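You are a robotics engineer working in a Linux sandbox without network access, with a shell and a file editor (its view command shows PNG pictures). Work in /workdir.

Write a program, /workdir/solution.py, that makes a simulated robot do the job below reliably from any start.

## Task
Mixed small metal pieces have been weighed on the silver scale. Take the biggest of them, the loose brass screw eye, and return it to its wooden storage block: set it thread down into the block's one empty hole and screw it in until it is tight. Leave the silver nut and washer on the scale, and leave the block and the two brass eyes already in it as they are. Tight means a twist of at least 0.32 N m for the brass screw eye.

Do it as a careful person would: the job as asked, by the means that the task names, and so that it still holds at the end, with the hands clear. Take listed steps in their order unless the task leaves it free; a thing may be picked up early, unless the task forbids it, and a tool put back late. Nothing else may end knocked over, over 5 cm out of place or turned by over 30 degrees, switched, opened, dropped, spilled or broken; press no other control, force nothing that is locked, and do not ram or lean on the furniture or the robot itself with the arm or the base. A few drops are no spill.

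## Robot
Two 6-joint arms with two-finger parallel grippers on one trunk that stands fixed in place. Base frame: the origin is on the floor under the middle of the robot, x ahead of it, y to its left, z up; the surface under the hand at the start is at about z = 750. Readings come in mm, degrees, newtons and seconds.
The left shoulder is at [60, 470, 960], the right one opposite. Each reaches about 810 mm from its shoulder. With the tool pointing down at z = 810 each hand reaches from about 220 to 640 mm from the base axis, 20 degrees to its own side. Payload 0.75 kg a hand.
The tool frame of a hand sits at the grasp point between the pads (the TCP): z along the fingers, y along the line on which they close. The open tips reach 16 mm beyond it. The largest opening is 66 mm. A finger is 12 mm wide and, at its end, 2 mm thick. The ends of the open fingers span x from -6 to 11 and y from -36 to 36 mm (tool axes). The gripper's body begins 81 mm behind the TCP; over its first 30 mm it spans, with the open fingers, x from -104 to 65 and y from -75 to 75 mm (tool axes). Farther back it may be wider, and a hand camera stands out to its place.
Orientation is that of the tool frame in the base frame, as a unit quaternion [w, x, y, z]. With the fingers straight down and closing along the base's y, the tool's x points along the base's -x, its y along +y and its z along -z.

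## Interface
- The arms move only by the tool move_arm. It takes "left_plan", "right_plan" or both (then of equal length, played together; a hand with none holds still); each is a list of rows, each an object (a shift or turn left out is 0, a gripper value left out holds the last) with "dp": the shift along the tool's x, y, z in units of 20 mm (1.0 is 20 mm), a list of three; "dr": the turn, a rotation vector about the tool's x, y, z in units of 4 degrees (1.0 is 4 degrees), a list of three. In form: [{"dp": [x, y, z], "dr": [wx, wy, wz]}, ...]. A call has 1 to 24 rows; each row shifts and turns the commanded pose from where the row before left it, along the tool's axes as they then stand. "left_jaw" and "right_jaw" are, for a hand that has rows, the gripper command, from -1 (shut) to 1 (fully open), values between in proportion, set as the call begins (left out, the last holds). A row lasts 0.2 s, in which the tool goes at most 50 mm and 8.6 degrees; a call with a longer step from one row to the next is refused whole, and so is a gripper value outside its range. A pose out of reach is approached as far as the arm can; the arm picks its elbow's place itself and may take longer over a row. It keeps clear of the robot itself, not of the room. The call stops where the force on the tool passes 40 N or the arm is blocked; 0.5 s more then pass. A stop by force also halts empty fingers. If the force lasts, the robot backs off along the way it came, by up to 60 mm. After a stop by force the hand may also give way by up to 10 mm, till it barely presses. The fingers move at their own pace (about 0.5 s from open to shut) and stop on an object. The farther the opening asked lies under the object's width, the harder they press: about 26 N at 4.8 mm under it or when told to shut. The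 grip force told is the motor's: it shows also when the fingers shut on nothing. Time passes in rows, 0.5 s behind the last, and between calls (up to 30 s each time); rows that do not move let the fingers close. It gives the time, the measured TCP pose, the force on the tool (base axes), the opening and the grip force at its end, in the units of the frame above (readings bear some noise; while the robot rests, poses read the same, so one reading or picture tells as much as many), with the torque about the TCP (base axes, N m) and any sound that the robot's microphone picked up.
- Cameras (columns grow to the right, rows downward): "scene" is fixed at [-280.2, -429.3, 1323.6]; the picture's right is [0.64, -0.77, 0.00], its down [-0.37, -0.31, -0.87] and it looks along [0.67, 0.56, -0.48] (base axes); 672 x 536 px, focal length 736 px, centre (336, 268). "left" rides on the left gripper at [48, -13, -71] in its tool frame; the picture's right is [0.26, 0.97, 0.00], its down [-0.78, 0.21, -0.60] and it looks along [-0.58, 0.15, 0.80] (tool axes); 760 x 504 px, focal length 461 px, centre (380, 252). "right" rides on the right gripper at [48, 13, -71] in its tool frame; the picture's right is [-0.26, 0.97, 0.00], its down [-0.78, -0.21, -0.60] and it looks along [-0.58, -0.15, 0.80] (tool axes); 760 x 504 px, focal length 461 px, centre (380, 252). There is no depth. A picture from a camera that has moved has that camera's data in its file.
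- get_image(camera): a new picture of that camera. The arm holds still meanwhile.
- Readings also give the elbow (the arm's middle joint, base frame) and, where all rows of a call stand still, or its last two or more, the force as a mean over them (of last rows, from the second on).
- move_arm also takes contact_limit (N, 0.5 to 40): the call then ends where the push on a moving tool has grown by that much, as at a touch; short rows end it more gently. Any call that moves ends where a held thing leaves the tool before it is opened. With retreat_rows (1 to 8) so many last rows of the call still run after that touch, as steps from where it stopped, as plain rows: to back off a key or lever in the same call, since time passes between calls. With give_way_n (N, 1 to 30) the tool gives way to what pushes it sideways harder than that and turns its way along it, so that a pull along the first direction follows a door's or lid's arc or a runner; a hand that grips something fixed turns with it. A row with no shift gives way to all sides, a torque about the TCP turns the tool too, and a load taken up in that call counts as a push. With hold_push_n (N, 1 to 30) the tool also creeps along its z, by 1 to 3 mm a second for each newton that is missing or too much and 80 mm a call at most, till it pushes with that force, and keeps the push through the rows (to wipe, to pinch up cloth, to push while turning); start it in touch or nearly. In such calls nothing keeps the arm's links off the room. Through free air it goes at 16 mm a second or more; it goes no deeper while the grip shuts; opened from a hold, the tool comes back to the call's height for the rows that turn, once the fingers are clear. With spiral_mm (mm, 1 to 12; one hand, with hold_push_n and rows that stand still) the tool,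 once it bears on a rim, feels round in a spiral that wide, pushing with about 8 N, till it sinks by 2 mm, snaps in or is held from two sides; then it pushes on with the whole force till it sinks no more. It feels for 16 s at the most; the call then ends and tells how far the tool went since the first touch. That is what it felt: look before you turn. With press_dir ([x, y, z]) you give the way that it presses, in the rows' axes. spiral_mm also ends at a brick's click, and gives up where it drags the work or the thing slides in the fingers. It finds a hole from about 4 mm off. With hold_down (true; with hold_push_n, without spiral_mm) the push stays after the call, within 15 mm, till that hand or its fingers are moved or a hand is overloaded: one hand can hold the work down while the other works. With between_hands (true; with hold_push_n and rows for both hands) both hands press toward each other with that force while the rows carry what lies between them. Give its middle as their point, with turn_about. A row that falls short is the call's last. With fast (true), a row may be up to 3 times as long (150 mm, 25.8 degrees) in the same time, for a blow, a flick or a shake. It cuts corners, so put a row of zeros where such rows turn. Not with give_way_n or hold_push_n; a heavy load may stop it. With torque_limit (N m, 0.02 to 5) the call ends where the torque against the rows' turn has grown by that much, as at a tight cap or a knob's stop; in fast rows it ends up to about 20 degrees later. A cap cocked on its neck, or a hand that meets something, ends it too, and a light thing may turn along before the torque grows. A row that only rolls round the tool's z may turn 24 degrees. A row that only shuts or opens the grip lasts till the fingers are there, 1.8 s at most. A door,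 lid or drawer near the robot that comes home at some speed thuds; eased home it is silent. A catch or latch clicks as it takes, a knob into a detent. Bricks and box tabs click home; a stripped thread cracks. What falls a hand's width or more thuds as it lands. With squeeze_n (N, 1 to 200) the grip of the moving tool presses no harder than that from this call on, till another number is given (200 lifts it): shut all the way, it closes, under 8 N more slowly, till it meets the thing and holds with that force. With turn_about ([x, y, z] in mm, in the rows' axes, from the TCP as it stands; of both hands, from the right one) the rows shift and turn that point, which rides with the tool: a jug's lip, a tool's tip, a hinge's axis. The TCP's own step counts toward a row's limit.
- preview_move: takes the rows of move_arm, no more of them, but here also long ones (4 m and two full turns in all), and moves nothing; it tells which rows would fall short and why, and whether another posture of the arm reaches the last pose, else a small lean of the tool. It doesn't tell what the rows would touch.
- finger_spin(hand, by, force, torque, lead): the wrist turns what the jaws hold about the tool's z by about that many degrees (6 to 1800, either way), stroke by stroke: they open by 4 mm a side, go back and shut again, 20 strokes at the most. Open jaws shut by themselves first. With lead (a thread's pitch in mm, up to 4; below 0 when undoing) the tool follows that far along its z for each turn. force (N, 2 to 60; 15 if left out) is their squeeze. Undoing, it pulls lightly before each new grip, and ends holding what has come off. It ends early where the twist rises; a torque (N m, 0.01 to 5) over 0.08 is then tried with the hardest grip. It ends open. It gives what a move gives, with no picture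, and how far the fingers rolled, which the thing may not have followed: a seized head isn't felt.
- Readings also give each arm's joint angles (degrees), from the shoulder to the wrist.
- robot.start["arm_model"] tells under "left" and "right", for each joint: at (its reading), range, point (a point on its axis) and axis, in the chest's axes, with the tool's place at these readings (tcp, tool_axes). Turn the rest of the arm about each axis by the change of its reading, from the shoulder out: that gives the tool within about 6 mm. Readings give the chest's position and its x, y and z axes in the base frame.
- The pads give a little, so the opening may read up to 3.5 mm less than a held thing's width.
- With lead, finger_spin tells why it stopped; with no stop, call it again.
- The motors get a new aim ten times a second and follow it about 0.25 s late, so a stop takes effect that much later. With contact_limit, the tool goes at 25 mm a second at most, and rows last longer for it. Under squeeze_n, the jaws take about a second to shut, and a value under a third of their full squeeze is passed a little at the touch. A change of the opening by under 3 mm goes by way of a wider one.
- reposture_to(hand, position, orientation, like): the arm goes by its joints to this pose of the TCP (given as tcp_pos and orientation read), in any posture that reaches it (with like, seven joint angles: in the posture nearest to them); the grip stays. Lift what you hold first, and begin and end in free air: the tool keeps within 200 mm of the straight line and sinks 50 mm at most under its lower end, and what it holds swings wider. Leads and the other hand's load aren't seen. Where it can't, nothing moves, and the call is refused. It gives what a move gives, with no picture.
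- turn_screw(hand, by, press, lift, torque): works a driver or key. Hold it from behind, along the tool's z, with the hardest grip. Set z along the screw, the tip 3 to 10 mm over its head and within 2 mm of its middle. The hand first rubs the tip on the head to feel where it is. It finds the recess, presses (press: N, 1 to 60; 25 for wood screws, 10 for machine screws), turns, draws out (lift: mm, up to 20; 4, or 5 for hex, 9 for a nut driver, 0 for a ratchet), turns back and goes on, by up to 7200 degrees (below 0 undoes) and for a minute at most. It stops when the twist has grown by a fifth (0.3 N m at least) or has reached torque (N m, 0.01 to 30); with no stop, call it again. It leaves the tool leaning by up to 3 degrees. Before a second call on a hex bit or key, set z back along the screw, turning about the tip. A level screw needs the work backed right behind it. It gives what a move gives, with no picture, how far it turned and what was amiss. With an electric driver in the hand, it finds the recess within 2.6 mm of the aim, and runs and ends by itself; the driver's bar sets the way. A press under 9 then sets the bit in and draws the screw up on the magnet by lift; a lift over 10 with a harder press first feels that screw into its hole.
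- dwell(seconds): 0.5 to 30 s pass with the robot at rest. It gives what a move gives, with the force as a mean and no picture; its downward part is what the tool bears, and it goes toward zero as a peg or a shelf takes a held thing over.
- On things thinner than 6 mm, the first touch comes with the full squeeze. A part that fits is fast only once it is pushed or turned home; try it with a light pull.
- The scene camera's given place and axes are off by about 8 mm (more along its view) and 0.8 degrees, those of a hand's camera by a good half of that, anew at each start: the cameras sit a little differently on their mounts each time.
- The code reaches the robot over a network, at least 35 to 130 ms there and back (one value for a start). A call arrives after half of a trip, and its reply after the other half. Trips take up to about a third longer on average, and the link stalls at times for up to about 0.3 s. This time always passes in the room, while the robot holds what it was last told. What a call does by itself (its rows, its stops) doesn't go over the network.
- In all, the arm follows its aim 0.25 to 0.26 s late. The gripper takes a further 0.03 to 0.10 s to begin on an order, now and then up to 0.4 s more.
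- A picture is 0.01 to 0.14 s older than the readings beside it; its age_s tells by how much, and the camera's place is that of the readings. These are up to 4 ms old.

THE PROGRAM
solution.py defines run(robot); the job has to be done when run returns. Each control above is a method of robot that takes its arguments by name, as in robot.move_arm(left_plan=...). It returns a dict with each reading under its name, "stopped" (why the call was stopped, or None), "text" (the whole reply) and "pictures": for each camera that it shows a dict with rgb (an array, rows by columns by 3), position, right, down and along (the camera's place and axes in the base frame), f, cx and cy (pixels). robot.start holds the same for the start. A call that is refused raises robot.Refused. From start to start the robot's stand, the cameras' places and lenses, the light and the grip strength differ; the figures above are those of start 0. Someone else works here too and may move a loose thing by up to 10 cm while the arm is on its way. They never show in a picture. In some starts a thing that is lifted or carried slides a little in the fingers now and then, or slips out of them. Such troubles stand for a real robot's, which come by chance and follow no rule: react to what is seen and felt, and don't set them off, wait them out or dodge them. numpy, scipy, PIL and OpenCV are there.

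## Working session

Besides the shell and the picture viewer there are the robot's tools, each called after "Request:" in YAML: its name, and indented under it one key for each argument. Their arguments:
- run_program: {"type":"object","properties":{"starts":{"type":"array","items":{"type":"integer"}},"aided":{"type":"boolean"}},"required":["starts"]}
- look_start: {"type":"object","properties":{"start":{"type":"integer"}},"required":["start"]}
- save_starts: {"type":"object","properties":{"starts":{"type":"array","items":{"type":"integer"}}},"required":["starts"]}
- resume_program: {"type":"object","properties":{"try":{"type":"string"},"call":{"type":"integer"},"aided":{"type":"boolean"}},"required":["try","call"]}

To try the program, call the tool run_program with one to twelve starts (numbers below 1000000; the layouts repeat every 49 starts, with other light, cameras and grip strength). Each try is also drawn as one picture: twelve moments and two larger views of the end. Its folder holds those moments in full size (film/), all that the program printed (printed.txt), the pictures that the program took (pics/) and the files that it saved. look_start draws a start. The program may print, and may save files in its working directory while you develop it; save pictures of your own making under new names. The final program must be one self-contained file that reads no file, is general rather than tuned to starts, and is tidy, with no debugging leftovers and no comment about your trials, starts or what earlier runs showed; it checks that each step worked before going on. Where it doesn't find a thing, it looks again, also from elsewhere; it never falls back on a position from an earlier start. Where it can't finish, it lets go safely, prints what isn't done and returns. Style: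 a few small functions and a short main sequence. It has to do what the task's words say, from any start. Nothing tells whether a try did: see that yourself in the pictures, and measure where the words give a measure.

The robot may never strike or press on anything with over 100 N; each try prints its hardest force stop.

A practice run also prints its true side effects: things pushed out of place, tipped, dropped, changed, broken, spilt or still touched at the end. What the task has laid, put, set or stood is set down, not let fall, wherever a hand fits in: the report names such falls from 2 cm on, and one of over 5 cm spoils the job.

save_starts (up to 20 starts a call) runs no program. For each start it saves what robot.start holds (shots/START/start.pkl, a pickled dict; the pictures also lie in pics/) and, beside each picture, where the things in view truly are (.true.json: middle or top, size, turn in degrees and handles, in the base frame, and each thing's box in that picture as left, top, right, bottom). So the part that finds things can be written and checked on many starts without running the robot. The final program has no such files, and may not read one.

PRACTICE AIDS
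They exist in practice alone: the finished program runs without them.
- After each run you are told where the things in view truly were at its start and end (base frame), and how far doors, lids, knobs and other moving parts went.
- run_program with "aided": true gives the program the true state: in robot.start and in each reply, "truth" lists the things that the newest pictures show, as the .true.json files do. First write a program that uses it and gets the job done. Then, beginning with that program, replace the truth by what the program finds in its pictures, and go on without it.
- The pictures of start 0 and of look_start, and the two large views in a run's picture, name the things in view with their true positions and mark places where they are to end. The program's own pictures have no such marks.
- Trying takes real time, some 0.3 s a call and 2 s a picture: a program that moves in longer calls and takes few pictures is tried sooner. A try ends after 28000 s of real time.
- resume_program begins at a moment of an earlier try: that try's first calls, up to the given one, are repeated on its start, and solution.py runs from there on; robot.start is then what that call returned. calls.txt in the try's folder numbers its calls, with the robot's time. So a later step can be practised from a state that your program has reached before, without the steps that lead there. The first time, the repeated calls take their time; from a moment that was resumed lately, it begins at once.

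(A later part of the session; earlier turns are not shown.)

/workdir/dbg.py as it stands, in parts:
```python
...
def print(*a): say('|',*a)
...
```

Request:
run_program:
  starts: [147,148,150,151,153,154,156,157,159,160,162,163]

```text
start 147: the program ran to its end; ended at 638 s after 354 calls; force stops 0; side effects: none; picture: runs/047_start147/film.png
truly, at the start (base frame, mm): test block middle [310.0, -130.0, 772.0], turned -90.0 degrees; brass screw eye middle [310.0, -130.0, 804.0], turned -90.0 degrees; brass screw eye middle [330.0, 191.0, 771.0], turned -95.0 degrees; brass screw eye middle [310.0, -190.0, 804.0], turned -90.0 degrees; parts scale tare button middle [244.0, 155.0, 769.0], slid to -0.0 (shut 0.0, open 2.0); parts scale middle [330.0, 210.0, 759.0], turned -90.0 degrees; nut middle [390.0, 250.0, 772.0], turned -90.0 degrees; washer middle [290.0, 265.0, 769.0], turned -90.0 degrees; spring clamp middle [647.0, 41.0, 796.0], turned 60.0 degrees; clamp lever middle [662.0, 33.0, 796.0], turned to -0.0 degrees (shut 0.0, open 27.0); clamp tray middle [512.0, 410.0, 766.0], turned -90.0 degrees; screw eye middle [646.0, -66.0, 793.0], turned -74.0 degrees
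truly, at the end (base frame, mm): test block middle [294.0, -124.0, 772.0], turned -104.0 degrees; brass screw eye middle [280.0, -183.0, 804.0], turned -104.0 degrees; washer middle [290.0, 265.0, 769.0], turned -90.0 degrees; nut middle [390.0, 250.0, 772.0], turned -90.0 degrees; parts scale middle [330.0, 210.0, 759.0], turned -90.0 degrees; brass screw eye middle [294.0, -124.0, 804.0], turned -104.0 degrees; parts scale tare button middle [244.0, 155.0, 769.0], slid to -0.0 (shut 0.0, open 2.0); brass screw eye middle [308.0, -66.0, 804.0], turned -2.0 degrees; capture button middle [525.0, -570.0, 784.0], slid to -0.0 (shut 0.0, open 2.0); screw eye middle [646.0, -66.0, 793.0], turned -74.0 degrees; spring clamp middle [647.0, 41.0, 796.0], turned 60.0 degrees
truly, parts that move: parts scale tare button slides from 0 (shut) to 2 (open) mm: -0 at the start, -0 to -0 on the way, -0 at the end; clamp lever turns from 0 (shut) to 27 (open) degrees: -0 at the start, -0 to -0 on the way, -0 at the end; clamp lever turns from 0 (shut) to 27 (open) degrees: -0 at the start, -0 to -0 on the way, -0 at the end; clamp lever turns from 0 (shut) to 27 (open) degrees: -0 at the start, -0 to -0 on the way, -0 at the end; capture button slides from 0 (shut) to 2 (open) mm: -0 at the start, -0 to -0 on the way, -0 at the end
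Attempt 1 broke off: the thread did not take.
The eye is screwed in with about 0.53 N m.

start 148: the program ran to its end; ended at 588 s after 315 calls; force stops 0; side effects: none; picture: runs/047_start148/film.png
truly, at the start (base frame, mm): test block middle [310.0, -230.0, 772.0], turned -90.0 degrees; brass screw eye middle [330.0, 91.0, 771.0], turned -95.0 degrees; parts scale middle [330.0, 110.0, 759.0], turned -90.0 degrees; nut middle [390.0, 150.0, 772.0], turned -90.0 degrees; parts scale tare button middle [244.0, 55.0, 769.0], slid to -0.0 (shut 0.0, open 2.0); washer middle [290.0, 165.0, 769.0], turned -90.0 degrees; brass screw eye middle [310.0, -290.0, 804.0], turned -90.0 degrees; brass screw eye middle [310.0, -230.0, 804.0], turned -90.0 degrees; spring clamp middle [647.0, -60.0, 796.0], turned 60.0 degrees; clamp lever middle [662.0, -67.0, 796.0], turned to -0.0 degrees (shut 0.0, open 27.0); clamp tray middle [512.0, 310.0, 766.0], turned -90.0 degrees; foam pad middle [685.0, -92.0, 770.0]; screw eye middle [725.0, -57.0, 793.0], turned -109.0 degrees
truly, at the end (base frame, mm): test block middle [304.0, -230.0, 772.0], turned -93.0 degrees; brass screw eye middle [301.0, -290.0, 804.0], turned -93.0 degrees; brass screw eye middle [304.0, -230.0, 804.0], turned -93.0 degrees; brass screw eye middle [308.0, -170.0, 804.0], turned 18.0 degrees; washer middle [290.0, 165.0, 769.0], turned -90.0 degrees; nut middle [390.0, 150.0, 772.0], turned -90.0 degrees; clamp tray middle [512.0, 310.0, 766.0], turned -90.0 degrees; parts scale middle [330.0, 110.0, 759.0], turned -90.0 degrees; parts scale tare button middle [244.0, 55.0, 769.0], slid to -0.0 (shut 0.0, open 2.0); screw eye middle [646.0, -167.0, 793.0], turned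 -75.0 degrees; clamp lever middle [709.0, -182.0, 796.0], turned to -0.0 degrees (shut 0.0, open 27.0); spring clamp middle [708.0, -166.0, 796.0], turned 1.0 degrees
truly, parts that move: parts scale tare button slides from 0 (shut) to 2 (open) mm: -0 at the start, -0 to -0 on the way, -0 at the end; clamp lever turns from 0 (shut) to 27 (open) degrees: -0 at the start, -0 to -0 on the way, -0 at the end; clamp lever turns from 0 (shut) to 27 (open) degrees: -0 at the start, -0 to -0 on the way, -0 at the end; clamp lever turns from 0 (shut) to 27 (open) degrees: -0 at the start, -0 to -0 on the way, -0 at the end
The eye is screwed in with about 0.48 N m.

start 150: the program ran to its end; ended at 625 s after 342 calls; force stops 0; side effects: none; picture: runs/047_start150/film.png
truly, at the start (base frame, mm): test block middle [310.0, -130.0, 772.0], turned -90.0 degrees; brass screw eye middle [310.0, -190.0, 804.0], turned -90.0 degrees; brass screw eye middle [310.0, -130.0, 804.0], turned -90.0 degrees; brass screw eye middle [330.0, 191.0, 771.0], turned -95.0 degrees; parts scale tare button middle [244.0, 155.0, 769.0], slid to -0.0 (shut 0.0, open 2.0); parts scale middle [330.0, 210.0, 759.0], turned -90.0 degrees; nut middle [390.0, 250.0, 772.0], turned -90.0 degrees; washer middle [290.0, 265.0, 769.0], turned -90.0 degrees; spring clamp middle [647.0, 40.0, 796.0], turned 60.0 degrees; clamp lever middle [662.0, 33.0, 796.0], turned to -0.0 degrees (shut 0.0, open 27.0); screw eye middle [646.0, -67.0, 793.0], turned -75.0 degrees; foam pad middle [685.0, 8.0, 770.0]
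truly, at the end (base frame, mm): test block middle [310.0, -133.0, 772.0], turned -91.0 degrees; brass screw eye middle [309.0, -193.0, 804.0], turned -91.0 degrees; washer middle [290.0, 265.0, 769.0], turned -90.0 degrees; nut middle [390.0, 250.0, 772.0], turned -90.0 degrees; brass screw eye middle [310.0, -133.0, 804.0], turned -91.0 degrees; parts scale middle [330.0, 210.0, 759.0], turned -90.0 degrees; parts scale tare button middle [244.0, 155.0, 769.0], slid to -0.0 (shut 0.0, open 2.0); brass screw eye middle [311.0, -73.0, 804.0], turned 15.0 degrees; clamp tray middle [512.0, 410.0, 766.0], turned -90.0 degrees; eye tray middle [512.0, 565.0, 766.0], turned -90.0 degrees; capture button middle [525.0, -570.0, 784.0], slid to -0.0 (shut 0.0, open 2.0); screw eye middle [646.0, -67.0, 793.0], turned -75.0 degrees; spring clamp middle [647.0, 40.0, 796.0], turned 60.0 degrees
truly, parts that move: parts scale tare button slides from 0 (shut) to 2 (open) mm: -0 at the start, -0 to -0 on the way, -0 at the end; clamp lever turns from 0 (shut) to 27 (open) degrees: -0 at the start, -0 to -0 on the way, -0 at the end; capture button slides from 0 (shut) to 2 (open) mm: -0 at the start, -0 to -0 on the way, -0 at the end; clamp lever turns from 0 (shut) to 27 (open) degrees: -0 at the start, -0 to -0 on the way, -0 at the end; clamp lever turns from 0 (shut) to 27 (open) degrees: -0 at the start, -0 to -0 on the way, -0 at the end
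The eye is screwed in with about 0.46 N m.

start 151: the program ran to its end; ended at 637 s after 345 calls; force stops 0; side effects: none; picture: runs/047_start151/film.png
truly, at the start (base frame, mm): test block middle [310.0, -230.0, 772.0], turned -90.0 degrees; brass screw eye middle [330.0, 91.0, 771.0], turned -95.0 degrees; parts scale middle [330.0, 110.0, 759.0], turned -90.0 degrees; brass screw eye middle [310.0, -290.0, 804.0], turned -90.0 degrees; nut middle [390.0, 150.0, 772.0], turned -90.0 degrees; parts scale tare button middle [244.0, 55.0, 769.0], slid to -0.0 (shut 0.0, open 2.0); washer middle [290.0, 165.0, 769.0], turned -90.0 degrees; brass screw eye middle [310.0, -230.0, 804.0], turned -90.0 degrees; spring clamp middle [647.0, -60.0, 796.0], turned 60.0 degrees; clamp lever middle [662.0, -67.0, 796.0], turned to -0.0 degrees (shut 0.0, open 27.0); clamp tray middle [512.0, 310.0, 766.0], turned -90.0 degrees; capture button middle [525.0, -670.0, 784.0], slid to -0.0 (shut 0.0, open 2.0); screw eye middle [646.0, -167.0, 793.0], turned -75.0 degrees; foam pad middle [685.0, -92.0, 770.0]; peg stand middle [743.0, -404.0, 792.0], turned -76.0 degrees; screw eye middle [725.0, -57.0, 793.0], turned -109.0 degrees
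truly, at the end (base frame, mm): test block middle [304.0, -229.0, 772.0], turned -94.0 degrees; brass screw eye middle [299.0, -288.0, 804.0], turned -94.0 degrees; brass screw eye middle [304.0, -229.0, 804.0], turned -94.0 degrees; brass screw eye middle [308.0, -169.0, 804.0], turned 15.0 degrees; washer middle [290.0, 165.0, 769.0], turned -90.0 degrees; nut middle [390.0, 150.0, 772.0], turned -90.0 degrees; parts scale middle [330.0, 110.0, 759.0], turned -90.0 degrees; clamp tray middle [512.0, 310.0, 766.0], turned -90.0 degrees; parts scale tare button middle [244.0, 55.0, 769.0], slid to -0.0 (shut 0.0, open 2.0); eye tray middle [512.0, 465.0, 766.0], turned -90.0 degrees; screw eye middle [646.0, -167.0, 793.0], turned -75.0 degrees; spring clamp middle [647.0, -60.0, 796.0], turned 60.0 degrees; clamp lever middle [709.0, -182.0, 796.0], turned to -0.0 degrees (shut 0.0, open 27.0); spring clamp middle [708.0, -166.0, 796.0], turned 1.0 degrees; clamp lever middle [662.0, -67.0, 796.0], turned to -0.0 degrees (shut 0.0, open 27.0)
truly, parts that move: parts scale tare button slides from 0 (shut) to 2 (open) mm: -0 at the start, -0 to -0 on the way, -0 at the end; clamp lever turns from 0 (shut) to 27 (open) degrees: -0 at the start, -0 to -0 on the way, -0 at the end; capture button slides from 0 (shut) to 2 (open) mm: -0 at the start, -0 to -0 on the way, -0 at the end; clamp lever turns from 0 (shut) to 27 (open) degrees: -0 at the start, -0 to -0 on the way, -0 at the end; clamp lever turns from 0 (shut) to 27 (open) degrees: -0 at the start, -0 to -0 on the way, -0 at the end
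Attempt 1 broke off: the thread did not take.
The eye is screwed in with about 0.47 N m.

start 153: the program ran to its end; ended at 571 s after 310 calls; force stops 0; side effects: none; picture: runs/047_start153/film.png
truly, at the start (base frame, mm): test block middle [310.0, -130.0, 772.0], turned -90.0 degrees; brass screw eye middle [310.0, -190.0, 804.0], turned -90.0 degrees; brass screw eye middle [310.0, -130.0, 804.0], turned -90.0 degrees; parts scale tare button middle [244.0, 155.0, 769.0], slid to -0.0 (shut 0.0, open 2.0); brass screw eye middle [330.0, 191.0, 771.0], turned -95.0 degrees; parts scale middle [330.0, 210.0, 759.0], turned -90.0 degrees; washer middle [290.0, 265.0, 769.0], turned -90.0 degrees; nut middle [390.0, 250.0, 772.0], turned -90.0 degrees
truly, at the end (base frame, mm): test block middle [304.0, -134.0, 772.0], turned -93.0 degrees; brass screw eye middle [300.0, -194.0, 804.0], turned -93.0 degrees; washer middle [290.0, 265.0, 769.0], turned -90.0 degrees; nut middle [390.0, 250.0, 772.0], turned -90.0 degrees; brass screw eye middle [304.0, -134.0, 804.0], turned -93.0 degrees; parts scale middle [330.0, 210.0, 759.0], turned -90.0 degrees; parts scale tare button middle [244.0, 155.0, 769.0], slid to -0.0 (shut 0.0, open 2.0); brass screw eye middle [307.0, -74.0, 804.0], turned 26.0 degrees; capture button middle [525.0, -570.0, 784.0], slid to -0.0 (shut 0.0, open 2.0)
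truly, parts that move: parts scale tare button slides from 0 (shut) to 2 (open) mm: -0 at the start, -0 to -0 on the way, -0 at the end; clamp lever turns from 0 (shut) to 27 (open) degrees: -0 at the start, -0 to -0 on the way, -0 at the end; clamp lever turns from 0 (shut) to 27 (open) degrees: -0 at the start, -0 to -0 on the way, -0 at the end; clamp lever turns from 0 (shut) to 27 (open) degrees: -0 at the start, -0 to -0 on the way, -0 at the end; capture button slides from 0 (shut) to 2 (open) mm: -0 at the start, -0 to -0 on the way, -0 at the end
The eye is screwed in with about 0.47 N m.

start 154: the program ran to its end; ended at 655 s after 350 calls; force stops 0; side effects: none; picture: runs/047_start154/film.png
truly, at the start (base frame, mm): test block middle [310.0, -230.0, 772.0], turned -90.0 degrees; brass screw eye middle [330.0, 91.0, 771.0], turned -95.0 degrees; parts scale middle [330.0, 110.0, 759.0], turned -90.0 degrees; parts scale tare button middle [244.0, 55.0, 769.0], slid to -0.0 (shut 0.0, open 2.0); nut middle [390.0, 150.0, 772.0], turned -90.0 degrees; washer middle [290.0, 165.0, 769.0], turned -90.0 degrees; brass screw eye middle [310.0, -230.0, 804.0], turned -90.0 degrees; brass screw eye middle [310.0, -290.0, 804.0], turned -90.0 degrees; spring clamp middle [647.0, -59.0, 796.0], turned 60.0 degrees; clamp lever middle [662.0, -67.0, 796.0], turned to -0.0 degrees (shut 0.0, open 27.0); clamp tray middle [512.0, 310.0, 766.0], turned -90.0 degrees; capture button middle [525.0, -670.0, 784.0], slid to -0.0 (shut 0.0, open 2.0); foam pad middle [685.0, -92.0, 770.0]; screw eye middle [725.0, -56.0, 793.0], turned -109.0 degrees
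truly, at the end (base frame, mm): test block middle [310.0, -233.0, 772.0], turned -91.0 degrees; brass screw eye middle [309.0, -293.0, 804.0], turned -91.0 degrees; brass screw eye middle [310.0, -233.0, 804.0], turned -91.0 degrees; brass screw eye middle [311.0, -173.0, 804.0], turned 14.0 degrees; washer middle [290.0, 165.0, 769.0], turned -90.0 degrees; nut middle [390.0, 150.0, 772.0], turned -90.0 degrees; parts scale middle [330.0, 110.0, 759.0], turned -90.0 degrees; parts scale tare button middle [244.0, 55.0, 769.0], slid to -0.0 (shut 0.0, open 2.0); screw eye middle [646.0, -166.0, 793.0], turned -74.0 degrees; clamp lever middle [709.0, -182.0, 796.0], turned to -0.0 degrees (shut 0.0, open 27.0); spring clamp middle [708.0, -166.0, 796.0], turned 1.0 degrees
truly, parts that move: parts scale tare button slides from 0 (shut) to 2 (open) mm: -0 at the start, -0 to -0 on the way, -0 at the end; clamp lever turns from 0 (shut) to 27 (open) degrees: -0 at the start, -0 to -0 on the way, -0 at the end; capture button slides from 0 (shut) to 2 (open) mm: -0 at the start, -0 to -0 on the way, -0 at the end; clamp lever turns from 0 (shut) to 27 (open) degrees: -0 at the start, -0 to -0 on the way, -0 at the end; clamp lever turns from 0 (shut) to 27 (open) degrees: -0 at the start, -0 to -0 on the way, -0 at the end
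The eye is screwed in with about 0.47 N m.

start 156: the program ran to its end; ended at 559 s after 312 calls; force stops 0; side effects: none; picture: runs/047_start156/film.png
truly, at the start (base frame, mm): test block middle [310.0, -130.0, 772.0], turned -90.0 degrees; brass screw eye middle [330.0, 191.0, 771.0], turned -95.0 degrees; brass screw eye middle [310.0, -190.0, 804.0], turned -90.0 degrees; parts scale middle [330.0, 210.0, 759.0], turned -90.0 degrees; brass screw eye middle [310.0, -130.0, 804.0], turned -90.0 degrees; nut middle [390.0, 250.0, 772.0], turned -90.0 degrees; washer middle [290.0, 265.0, 769.0], turned -90.0 degrees; spring clamp middle [647.0, 40.0, 796.0], turned 60.0 degrees; clamp lever middle [662.0, 33.0, 796.0], turned to -0.0 degrees (shut 0.0, open 27.0); screw eye middle [646.0, -67.0, 793.0], turned -75.0 degrees; clamp tray middle [512.0, 410.0, 766.0], turned -90.0 degrees; foam pad middle [685.0, 8.0, 770.0]; clamp lever middle [709.0, -82.0, 796.0], turned to -0.0 degrees (shut 0.0, open 27.0); screw eye middle [725.0, 43.0, 793.0], turned -109.0 degrees
truly, at the end (base frame, mm): test block middle [306.0, -129.0, 772.0], turned -93.0 degrees; brass screw eye middle [303.0, -189.0, 804.0], turned -93.0 degrees; washer middle [290.0, 265.0, 769.0], turned -90.0 degrees; nut middle [390.0, 250.0, 772.0], turned -90.0 degrees; parts scale middle [330.0, 210.0, 759.0], turned -90.0 degrees; brass screw eye middle [306.0, -129.0, 804.0], turned -93.0 degrees; parts scale tare button middle [244.0, 155.0, 769.0], slid to -0.0 (shut 0.0, open 2.0); brass screw eye middle [309.0, -69.0, 804.0], turned 20.0 degrees; clamp tray middle [512.0, 410.0, 766.0], turned -90.0 degrees; capture button middle [525.0, -570.0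, 784.0], slid to -0.0 (shut 0.0, open 2.0); eye tray middle [512.0, 565.0, 766.0], turned -90.0 degrees; screw eye middle [646.0, -67.0, 793.0], turned -75.0 degrees; spring clamp middle [647.0, 40.0, 796.0], turned 60.0 degrees
truly, parts that move: clamp lever turns from 0 (shut) to 27 (open) degrees: -0 at the start, -0 to -0 on the way, -0 at the end; clamp lever turns from 0 (shut) to 27 (open) degrees: -0 at the start, -0 to -0 on the way, -0 at the end; clamp lever turns from 0 (shut) to 27 (open) degrees: -0 at the start, -0 to -0 on the way, -0 at the end; parts scale tare button slides from 0 (shut) to 2 (open) mm: -0 at the start, -0 to -0 on the way, -0 at the end; capture button slides from 0 (shut) to 2 (open) mm: -0 at the start, -0 to -0 on the way, -0 at the end
The eye is screwed in with about 0.48 N m.

start 157: the program ran to its end; ended at 610 s after 326 calls; force stops 0; side effects: none; picture: runs/047_start157/film.png
truly, at the start (base frame, mm): test block middle [310.0, -230.0, 772.0], turned -90.0 degrees; brass screw eye middle [330.0, 91.0, 771.0], turned -95.0 degrees; parts scale tare button middle [244.0, 55.0, 769.0], slid to -0.0 (shut 0.0, open 2.0); parts scale middle [330.0, 110.0, 759.0], turned -90.0 degrees; nut middle [390.0, 150.0, 772.0], turned -90.0 degrees; washer middle [290.0, 165.0, 769.0], turned -90.0 degrees; brass screw eye middle [310.0, -230.0, 804.0], turned -90.0 degrees; brass screw eye middle [310.0, -290.0, 804.0], turned -90.0 degrees; spring clamp middle [647.0, -60.0, 796.0], turned 60.0 degrees; clamp lever middle [662.0, -67.0, 796.0], turned to -0.0 degrees (shut 0.0, open 27.0); screw eye middle [646.0, -167.0, 793.0], turned -75.0 degrees; foam pad middle [685.0, -92.0, 770.0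]; clamp tray middle [512.0, 310.0, 766.0], turned -90.0 degrees; screw eye middle [725.0, -57.0, 793.0], turned -109.0 degrees
truly, at the end (base frame, mm): test block middle [301.0, -227.0, 772.0], turned -97.0 degrees; brass screw eye middle [294.0, -287.0, 804.0], turned -97.0 degrees; brass screw eye middle [301.0, -227.0, 804.0], turned -97.0 degrees; brass screw eye middle [308.0, -168.0, 804.0], turned 11.0 degrees; washer middle [290.0, 165.0, 769.0], turned -90.0 degrees; nut middle [390.0, 150.0, 772.0], turned -90.0 degrees; parts scale middle [330.0, 110.0, 759.0], turned -90.0 degrees; parts scale tare button middle [244.0, 55.0, 769.0], slid to -0.0 (shut 0.0, open 2.0); screw eye middle [646.0, -167.0, 793.0], turned -75.0 degrees; clamp lever middle [709.0, -182.0, 796.0], turned to -0.0 degrees (shut 0.0, open 27.0); spring clamp middle [708.0, -166.0, 796.0], turned 1.0 degrees
truly, parts that move: parts scale tare button slides from 0 (shut) to 2 (open) mm: -0 at the start, -0 to -0 on the way, -0 at the end; clamp lever turns from 0 (shut) to 27 (open) degrees: -0 at the start, -0 to -0 on the way, -0 at the end; clamp lever turns from 0 (shut) to 27 (open) degrees: -0 at the start, -0 to -0 on the way, -0 at the end; clamp lever turns from 0 (shut) to 27 (open) degrees: -0 at the start, -0 to -0 on the way, -0 at the end
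The eye is screwed in with about 0.48 N m.

start 159: the program ran to its end; ended at 611 s after 343 calls; force stops 0; side effects: none; picture: runs/047_start159/film.png
truly, at the start (base frame, mm): test block middle [310.0, -130.0, 772.0], turned -90.0 degrees; brass screw eye middle [330.0, 191.0, 771.0], turned -95.0 degrees; brass screw eye middle [310.0, -190.0, 804.0], turned -90.0 degrees; brass screw eye middle [310.0, -130.0, 804.0], turned -90.0 degrees; parts scale tare button middle [244.0, 155.0, 769.0], slid to -0.0 (shut 0.0, open 2.0); parts scale middle [330.0, 210.0, 759.0], turned -90.0 degrees; nut middle [390.0, 250.0, 772.0], turned -90.0 degrees; washer middle [290.0, 265.0, 769.0], turned -90.0 degrees; spring clamp middle [647.0, 40.0, 796.0], turned 60.0 degrees; clamp lever middle [662.0, 33.0, 796.0], turned to -0.0 degrees (shut 0.0, open 27.0); screw eye middle [646.0, -67.0, 793.0], turned -75.0 degrees; clamp tray middle [512.0, 410.0, 766.0], turned -90.0 degrees
truly, at the end (base frame, mm): test block middle [301.0, -132.0, 772.0], turned -100.0 degrees; brass screw eye middle [290.0, -191.0, 804.0], turned -100.0 degrees; washer middle [290.0, 265.0, 769.0], turned -90.0 degrees; nut middle [390.0, 250.0, 772.0], turned -90.0 degrees; parts scale middle [330.0, 210.0, 759.0], turned -90.0 degrees; brass screw eye middle [301.0, -132.0, 804.0], turned -100.0 degrees; parts scale tare button middle [244.0, 155.0, 769.0], slid to -0.0 (shut 0.0, open 2.0); brass screw eye middle [312.0, -73.0, 804.0], turned 13.0 degrees; clamp tray middle [512.0, 410.0, 766.0], turned -90.0 degrees; eye tray middle [512.0, 565.0, 766.0], turned -90.0 degrees; screw eye middle [646.0, -67.0, 793.0], turned -75.0 degrees; spring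 clamp middle [647.0, 40.0, 796.0], turned 60.0 degrees
truly, parts that move: parts scale tare button slides from 0 (shut) to 2 (open) mm: -0 at the start, -0 to -0 on the way, -0 at the end; clamp lever turns from 0 (shut) to 27 (open) degrees: -0 at the start, -0 to -0 on the way, -0 at the end; capture button slides from 0 (shut) to 2 (open) mm: -0 at the start, -0 to -0 on the way, -0 at the end; clamp lever turns from 0 (shut) to 27 (open) degrees: -0 at the start, -0 to -0 on the way, -0 at the end; clamp lever turns from 0 (shut) to 27 (open) degrees: -0 at the start, -0 to -0 on the way, -0 at the end
The eye is screwed in with about 0.50 N m.

start 160: the program ran to its end; ended at 574 s after 315 calls; force stops 0; side effects: none; picture: runs/047_start160/film.png
truly, at the start (base frame, mm): test block middle [310.0, -230.0, 772.0], turned -90.0 degrees; parts scale tare button middle [244.0, 55.0, 769.0], slid to -0.0 (shut 0.0, open 2.0); brass screw eye middle [330.0, 91.0, 771.0], turned -95.0 degrees; parts scale middle [330.0, 110.0, 759.0], turned -90.0 degrees; brass screw eye middle [310.0, -230.0, 804.0], turned -90.0 degrees; washer middle [290.0, 165.0, 769.0], turned -90.0 degrees; nut middle [390.0, 150.0, 772.0], turned -90.0 degrees; brass screw eye middle [310.0, -290.0, 804.0], turned -90.0 degrees; spring clamp middle [647.0, -60.0, 796.0], turned 60.0 degrees; capture button middle [525.0, -670.0, 784.0], slid to -0.0 (shut 0.0, open 2.0); clamp lever middle [662.0, -67.0, 796.0], turned to -0.0 degrees (shut 0.0, open 27.0); screw eye middle [646.0, -167.0, 793.0], turned -75.0 degrees
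truly, at the end (base frame, mm): test block middle [309.0, -231.0, 772.0], turned -92.0 degrees; brass screw eye middle [308.0, -291.0, 804.0], turned -92.0 degrees; brass screw eye middle [309.0, -231.0, 804.0], turned -92.0 degrees; brass screw eye middle [311.0, -171.0, 804.0], turned 21.0 degrees; washer middle [290.0, 165.0, 769.0], turned -90.0 degrees; nut middle [390.0, 150.0, 772.0], turned -90.0 degrees; parts scale middle [330.0, 110.0, 759.0], turned -90.0 degrees; clamp tray middle [512.0, 310.0, 766.0], turned -90.0 degrees; parts scale tare button middle [244.0, 55.0, 769.0], slid to -0.0 (shut 0.0, open 2.0); eye tray middle [512.0, 465.0, 766.0], turned -90.0 degrees; screw eye middle [646.0, -167.0, 793.0], turned -75.0 degrees; spring clamp middle [647.0, -60.0, 796.0], turned 60.0 degrees; clamp lever middle [709.0, -182.0, 796.0], turned to -0.0 degrees (shut 0.0, open 27.0); spring clamp middle [708.0, -166.0, 796.0], turned 1.0 degrees; clamp lever middle [662.0, -67.0, 796.0], turned to -0.0 degrees (shut 0.0, open 27.0)
truly, parts that move: parts scale tare button slides from 0 (shut) to 2 (open) mm: -0 at the start, -0 to -0 on the way, -0 at the end; capture button slides from 0 (shut) to 2 (open) mm: -0 at the start, -0 to -0 on the way, -0 at the end; clamp lever turns from 0 (shut) to 27 (open) degrees: -0 at the start, -0 to -0 on the way, -0 at the end; clamp lever turns from 0 (shut) to 27 (open) degrees: -0 at the start, -0 to -0 on the way, -0 at the end; clamp lever turns from 0 (shut) to 27 (open) degrees: -0 at the start, -0 to -0 on the way, -0 at the end
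The eye is screwed in with about 0.52 N m.

start 162: the program ran to its end; ended at 621 s after 349 calls; force stops 0; side effects: none; picture: runs/047_start162/film.png
truly, at the start (base frame, mm): test block middle [310.0, -130.0, 772.0], turned -90.0 degrees; brass screw eye middle [310.0, -190.0, 804.0], turned -90.0 degrees; brass screw eye middle [310.0, -130.0, 804.0], turned -90.0 degrees; parts scale tare button middle [244.0, 155.0, 769.0], slid to -0.0 (shut 0.0, open 2.0); brass screw eye middle [330.0, 191.0, 771.0], turned -95.0 degrees; parts scale middle [330.0, 210.0, 759.0], turned -90.0 degrees; screw eye middle [646.0, -67.0, 793.0], turned -75.0 degrees; washer middle [290.0, 265.0, 769.0], turned -90.0 degrees; nut middle [390.0, 250.0, 772.0], turned -90.0 degrees; clamp lever middle [709.0, -82.0, 796.0], turned to -0.0 degrees (shut 0.0, open 27.0); spring clamp middle [647.0, 40.0, 796.0], turned 60.0 degrees; spring clamp middle [708.0, -66.0, 796.0], turned 1.0 degrees; clamp lever middle [662.0, 33.0, 796.0], turned to -0.0 degrees (shut 0.0, open 27.0); foam pad middle [685.0, 8.0, 770.0]
truly, at the end (base frame, mm): test block middle [303.0, -133.0, 772.0], turned -99.0 degrees; brass screw eye middle [293.0, -192.0, 804.0], turned -99.0 degrees; washer middle [290.0, 265.0, 769.0], turned -90.0 degrees; nut middle [390.0, 250.0, 772.0], turned -90.0 degrees; brass screw eye middle [303.0, -133.0, 804.0], turned -99.0 degrees; parts scale middle [330.0, 210.0, 759.0], turned -90.0 degrees; parts scale tare button middle [244.0, 155.0, 769.0], slid to -0.0 (shut 0.0, open 2.0); brass screw eye middle [312.0, -74.0, 804.0], turned 13.0 degrees; clamp tray middle [512.0, 410.0, 766.0], turned -90.0 degrees; capture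 button middle [525.0, -570.0, 784.0], slid to -0.0 (shut 0.0, open 2.0)
truly, parts that move: parts scale tare button slides from 0 (shut) to 2 (open) mm: -0 at the start, -0 to -0 on the way, -0 at the end; clamp lever turns from 0 (shut) to 27 (open) degrees: -0 at the start, -0 to -0 on the way, -0 at the end; clamp lever turns from 0 (shut) to 27 (open) degrees: -0 at the start, -0 to -0 on the way, -0 at the end; clamp lever turns from 0 (shut) to 27 (open) degrees: -0 at the start, -0 to -0 on the way, -0 at the end; capture button slides from 0 (shut) to 2 (open) mm: -0 at the start, -0 to -0 on the way, -0 at the end
The eye is screwed in with about 0.52 N m.

start 163: the program ran to its end; ended at 594 s after 313 calls; force stops 0; side effects: none; picture: runs/047_start163/film.png
truly, at the start (base frame, mm): test block middle [310.0, -230.0, 772.0], turned -90.0 degrees; brass screw eye middle [310.0, -290.0, 804.0], turned -90.0 degrees; brass screw eye middle [310.0, -230.0, 804.0], turned -90.0 degrees; brass screw eye middle [330.0, 91.0, 771.0], turned -95.0 degrees; parts scale tare button middle [244.0, 55.0, 769.0], slid to -0.0 (shut 0.0, open 2.0); parts scale middle [330.0, 110.0, 759.0], turned -90.0 degrees; washer middle [290.0, 165.0, 769.0], turned -90.0 degrees; nut middle [390.0, 150.0, 772.0], turned -90.0 degrees
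truly, at the end (base frame, mm): test block middle [308.0, -230.0, 772.0], turned -91.0 degrees; brass screw eye middle [307.0, -290.0, 804.0], turned -91.0 degrees; brass screw eye middle [308.0, -230.0, 804.0], turned -91.0 degrees; brass screw eye middle [309.0, -170.0, 804.0], turned 23.0 degrees; washer middle [290.0, 165.0, 769.0], turned -90.0 degrees; nut middle [390.0, 150.0, 772.0], turned -90.0 degrees; parts scale middle [330.0, 110.0, 759.0], turned -90.0 degrees; parts scale tare button middle [244.0, 55.0, 769.0], slid to -0.0 (shut 0.0, open 2.0); screw eye middle [646.0, -166.0, 793.0], turned -74.0 degrees; clamp lever middle [709.0, -182.0, 796.0], turned to -0.0 degrees (shut 0.0, open 27.0); spring clamp middle [708.0, -166.0, 796.0], turned 1.0 degrees
truly, parts that move: parts scale tare button slides from 0 (shut) to 2 (open) mm: -0 at the start, -0 to -0 on the way, -0 at the end; clamp lever turns from 0 (shut) to 27 (open) degrees: -0 at the start, -0 to -0 on the way, -0 at the end; clamp lever turns from 0 (shut) to 27 (open) degrees: -0 at the start, -0 to -0 on the way, -0 at the end; clamp lever turns from 0 (shut) to 27 (open) degrees: -0 at the start, -0 to -0 on the way, -0 at the end
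The eye is screwed in with about 0.50 N m.
```

```bash
cd /workdir && cmp solution.py final.py && cmp solution.py runs/047_start163/solution.py && grep -nE "open\(|pickle|truth|imwrite|\.save|debug|start [0-9]" solution.py; python3 - <<'E'
import glob
for d in sorted(glob.glob('runs/04[67]_*')):
    L=[l.split()[3] for l in open(d+'/calls.txt') if l.strip()]
    gaps=[];n=0
    for c in L:
        if 'image' in c: gaps.append(n);n=0
        else: n+=1
    print(d[5:],len(L),'pictures',len(gaps),'moves between last pictures',gaps[-9:],n)
E
```

```text
046_start134 305 pictures 36 moves between last pictures [10, 10, 9, 10, 7, 9, 8, 53, 0] 5
046_start135 332 pictures 36 moves between last pictures [10, 8, 7, 8, 8, 10, 46, 22, 0] 5
046_start136 376 pictures 40 moves between last pictures [10, 10, 46, 28, 0, 13, 0, 22, 0] 5
046_start137 324 pictures 36 moves between last pictures [8, 10, 8, 8, 7, 8, 45, 19, 0] 5
046_start138 313 pictures 35 moves between last pictures [10, 10, 7, 10, 8, 10, 8, 55, 0] 5
046_start139 312 pictures 37 moves between last pictures [9, 10, 9, 9, 10, 10, 10, 52, 0] 5
046_start140 308 pictures 36 moves between last pictures [8, 7, 9, 8, 7, 8, 8, 54, 0] 5
046_start141 311 pictures 36 moves between last pictures [8, 10, 10, 9, 8, 10, 8, 51, 0] 5
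046_start142 305 pictures 35 moves between last pictures [10, 9, 10, 9, 7, 7, 9, 52, 0] 5
046_start143 307 pictures 37 moves between last pictures [10, 9, 9, 8, 7, 52, 1, 1, 0] 5
046_start144 314 pictures 35 moves between last pictures [10, 10, 8, 10, 9, 9, 8, 55, 0] 5
046_start145 317 pictures 36 moves between last pictures [10, 9, 8, 8, 7, 9, 47, 18, 0] 5
047_start147 354 pictures 41 moves between last pictures [9, 10, 7, 10, 8, 10, 45, 21, 0] 5
047_start148 315 pictures 35 moves between last pictures [8, 9, 7, 8, 7, 9, 9, 55, 0] 5
047_start150 342 pictures 38 moves between last pictures [8, 9, 10, 9, 47, 26, 0, 13, 0] 5
047_start151 345 pictures 44 moves between last pictures [8, 9, 10, 8, 10, 8, 10, 53, 0] 5
047_start153 310 pictures 35 moves between last pictures [10, 8, 9, 9, 8, 10, 10, 52, 0] 5
047_start154 350 pictures 38 moves between last pictures [8, 8, 9, 7, 46, 22, 0, 13, 0] 5
047_start156 312 pictures 35 moves between last pictures [8, 9, 8, 8, 9, 9, 10, 53, 0] 5
047_start157 326 pictures 37 moves between last pictures [10, 9, 7, 9, 9, 8, 46, 18, 0] 5
047_start159 343 pictures 38 moves between last pictures [7, 10, 8, 7, 10, 10, 47, 22, 0] 5
047_start160 315 pictures 35 moves between last pictures [8, 9, 7, 8, 10, 9, 9, 52, 0] 5
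047_start162 349 pictures 36 moves between last pictures [10, 10, 8, 9, 10, 8, 45, 19, 0] 5
047_start163 313 pictures 35 moves between last pictures [9, 8, 7, 8, 8, 10, 9, 53, 0] 5
```

View /workdir/runs/047_start147/film.png

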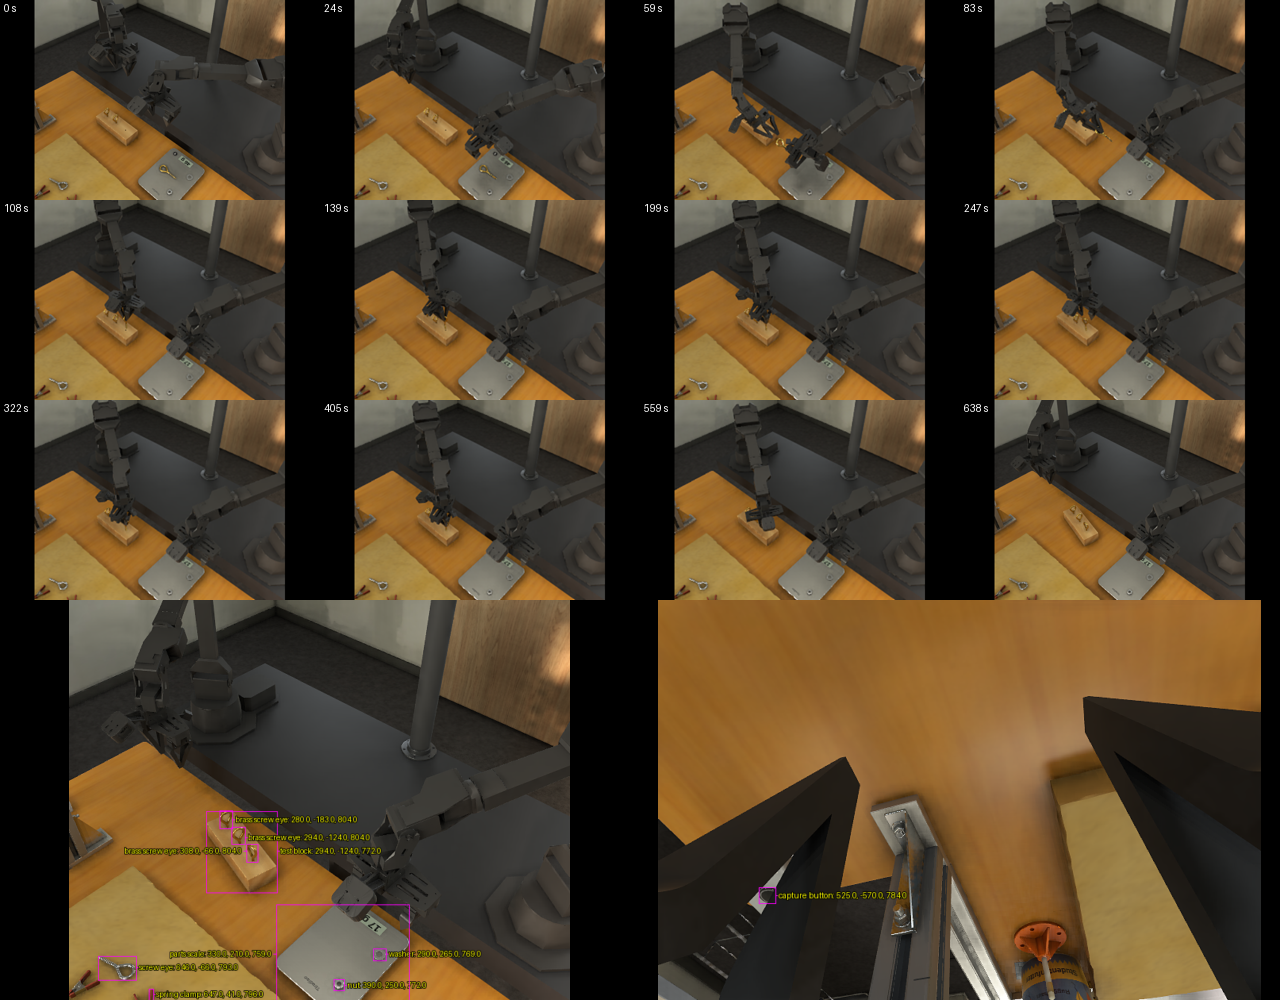

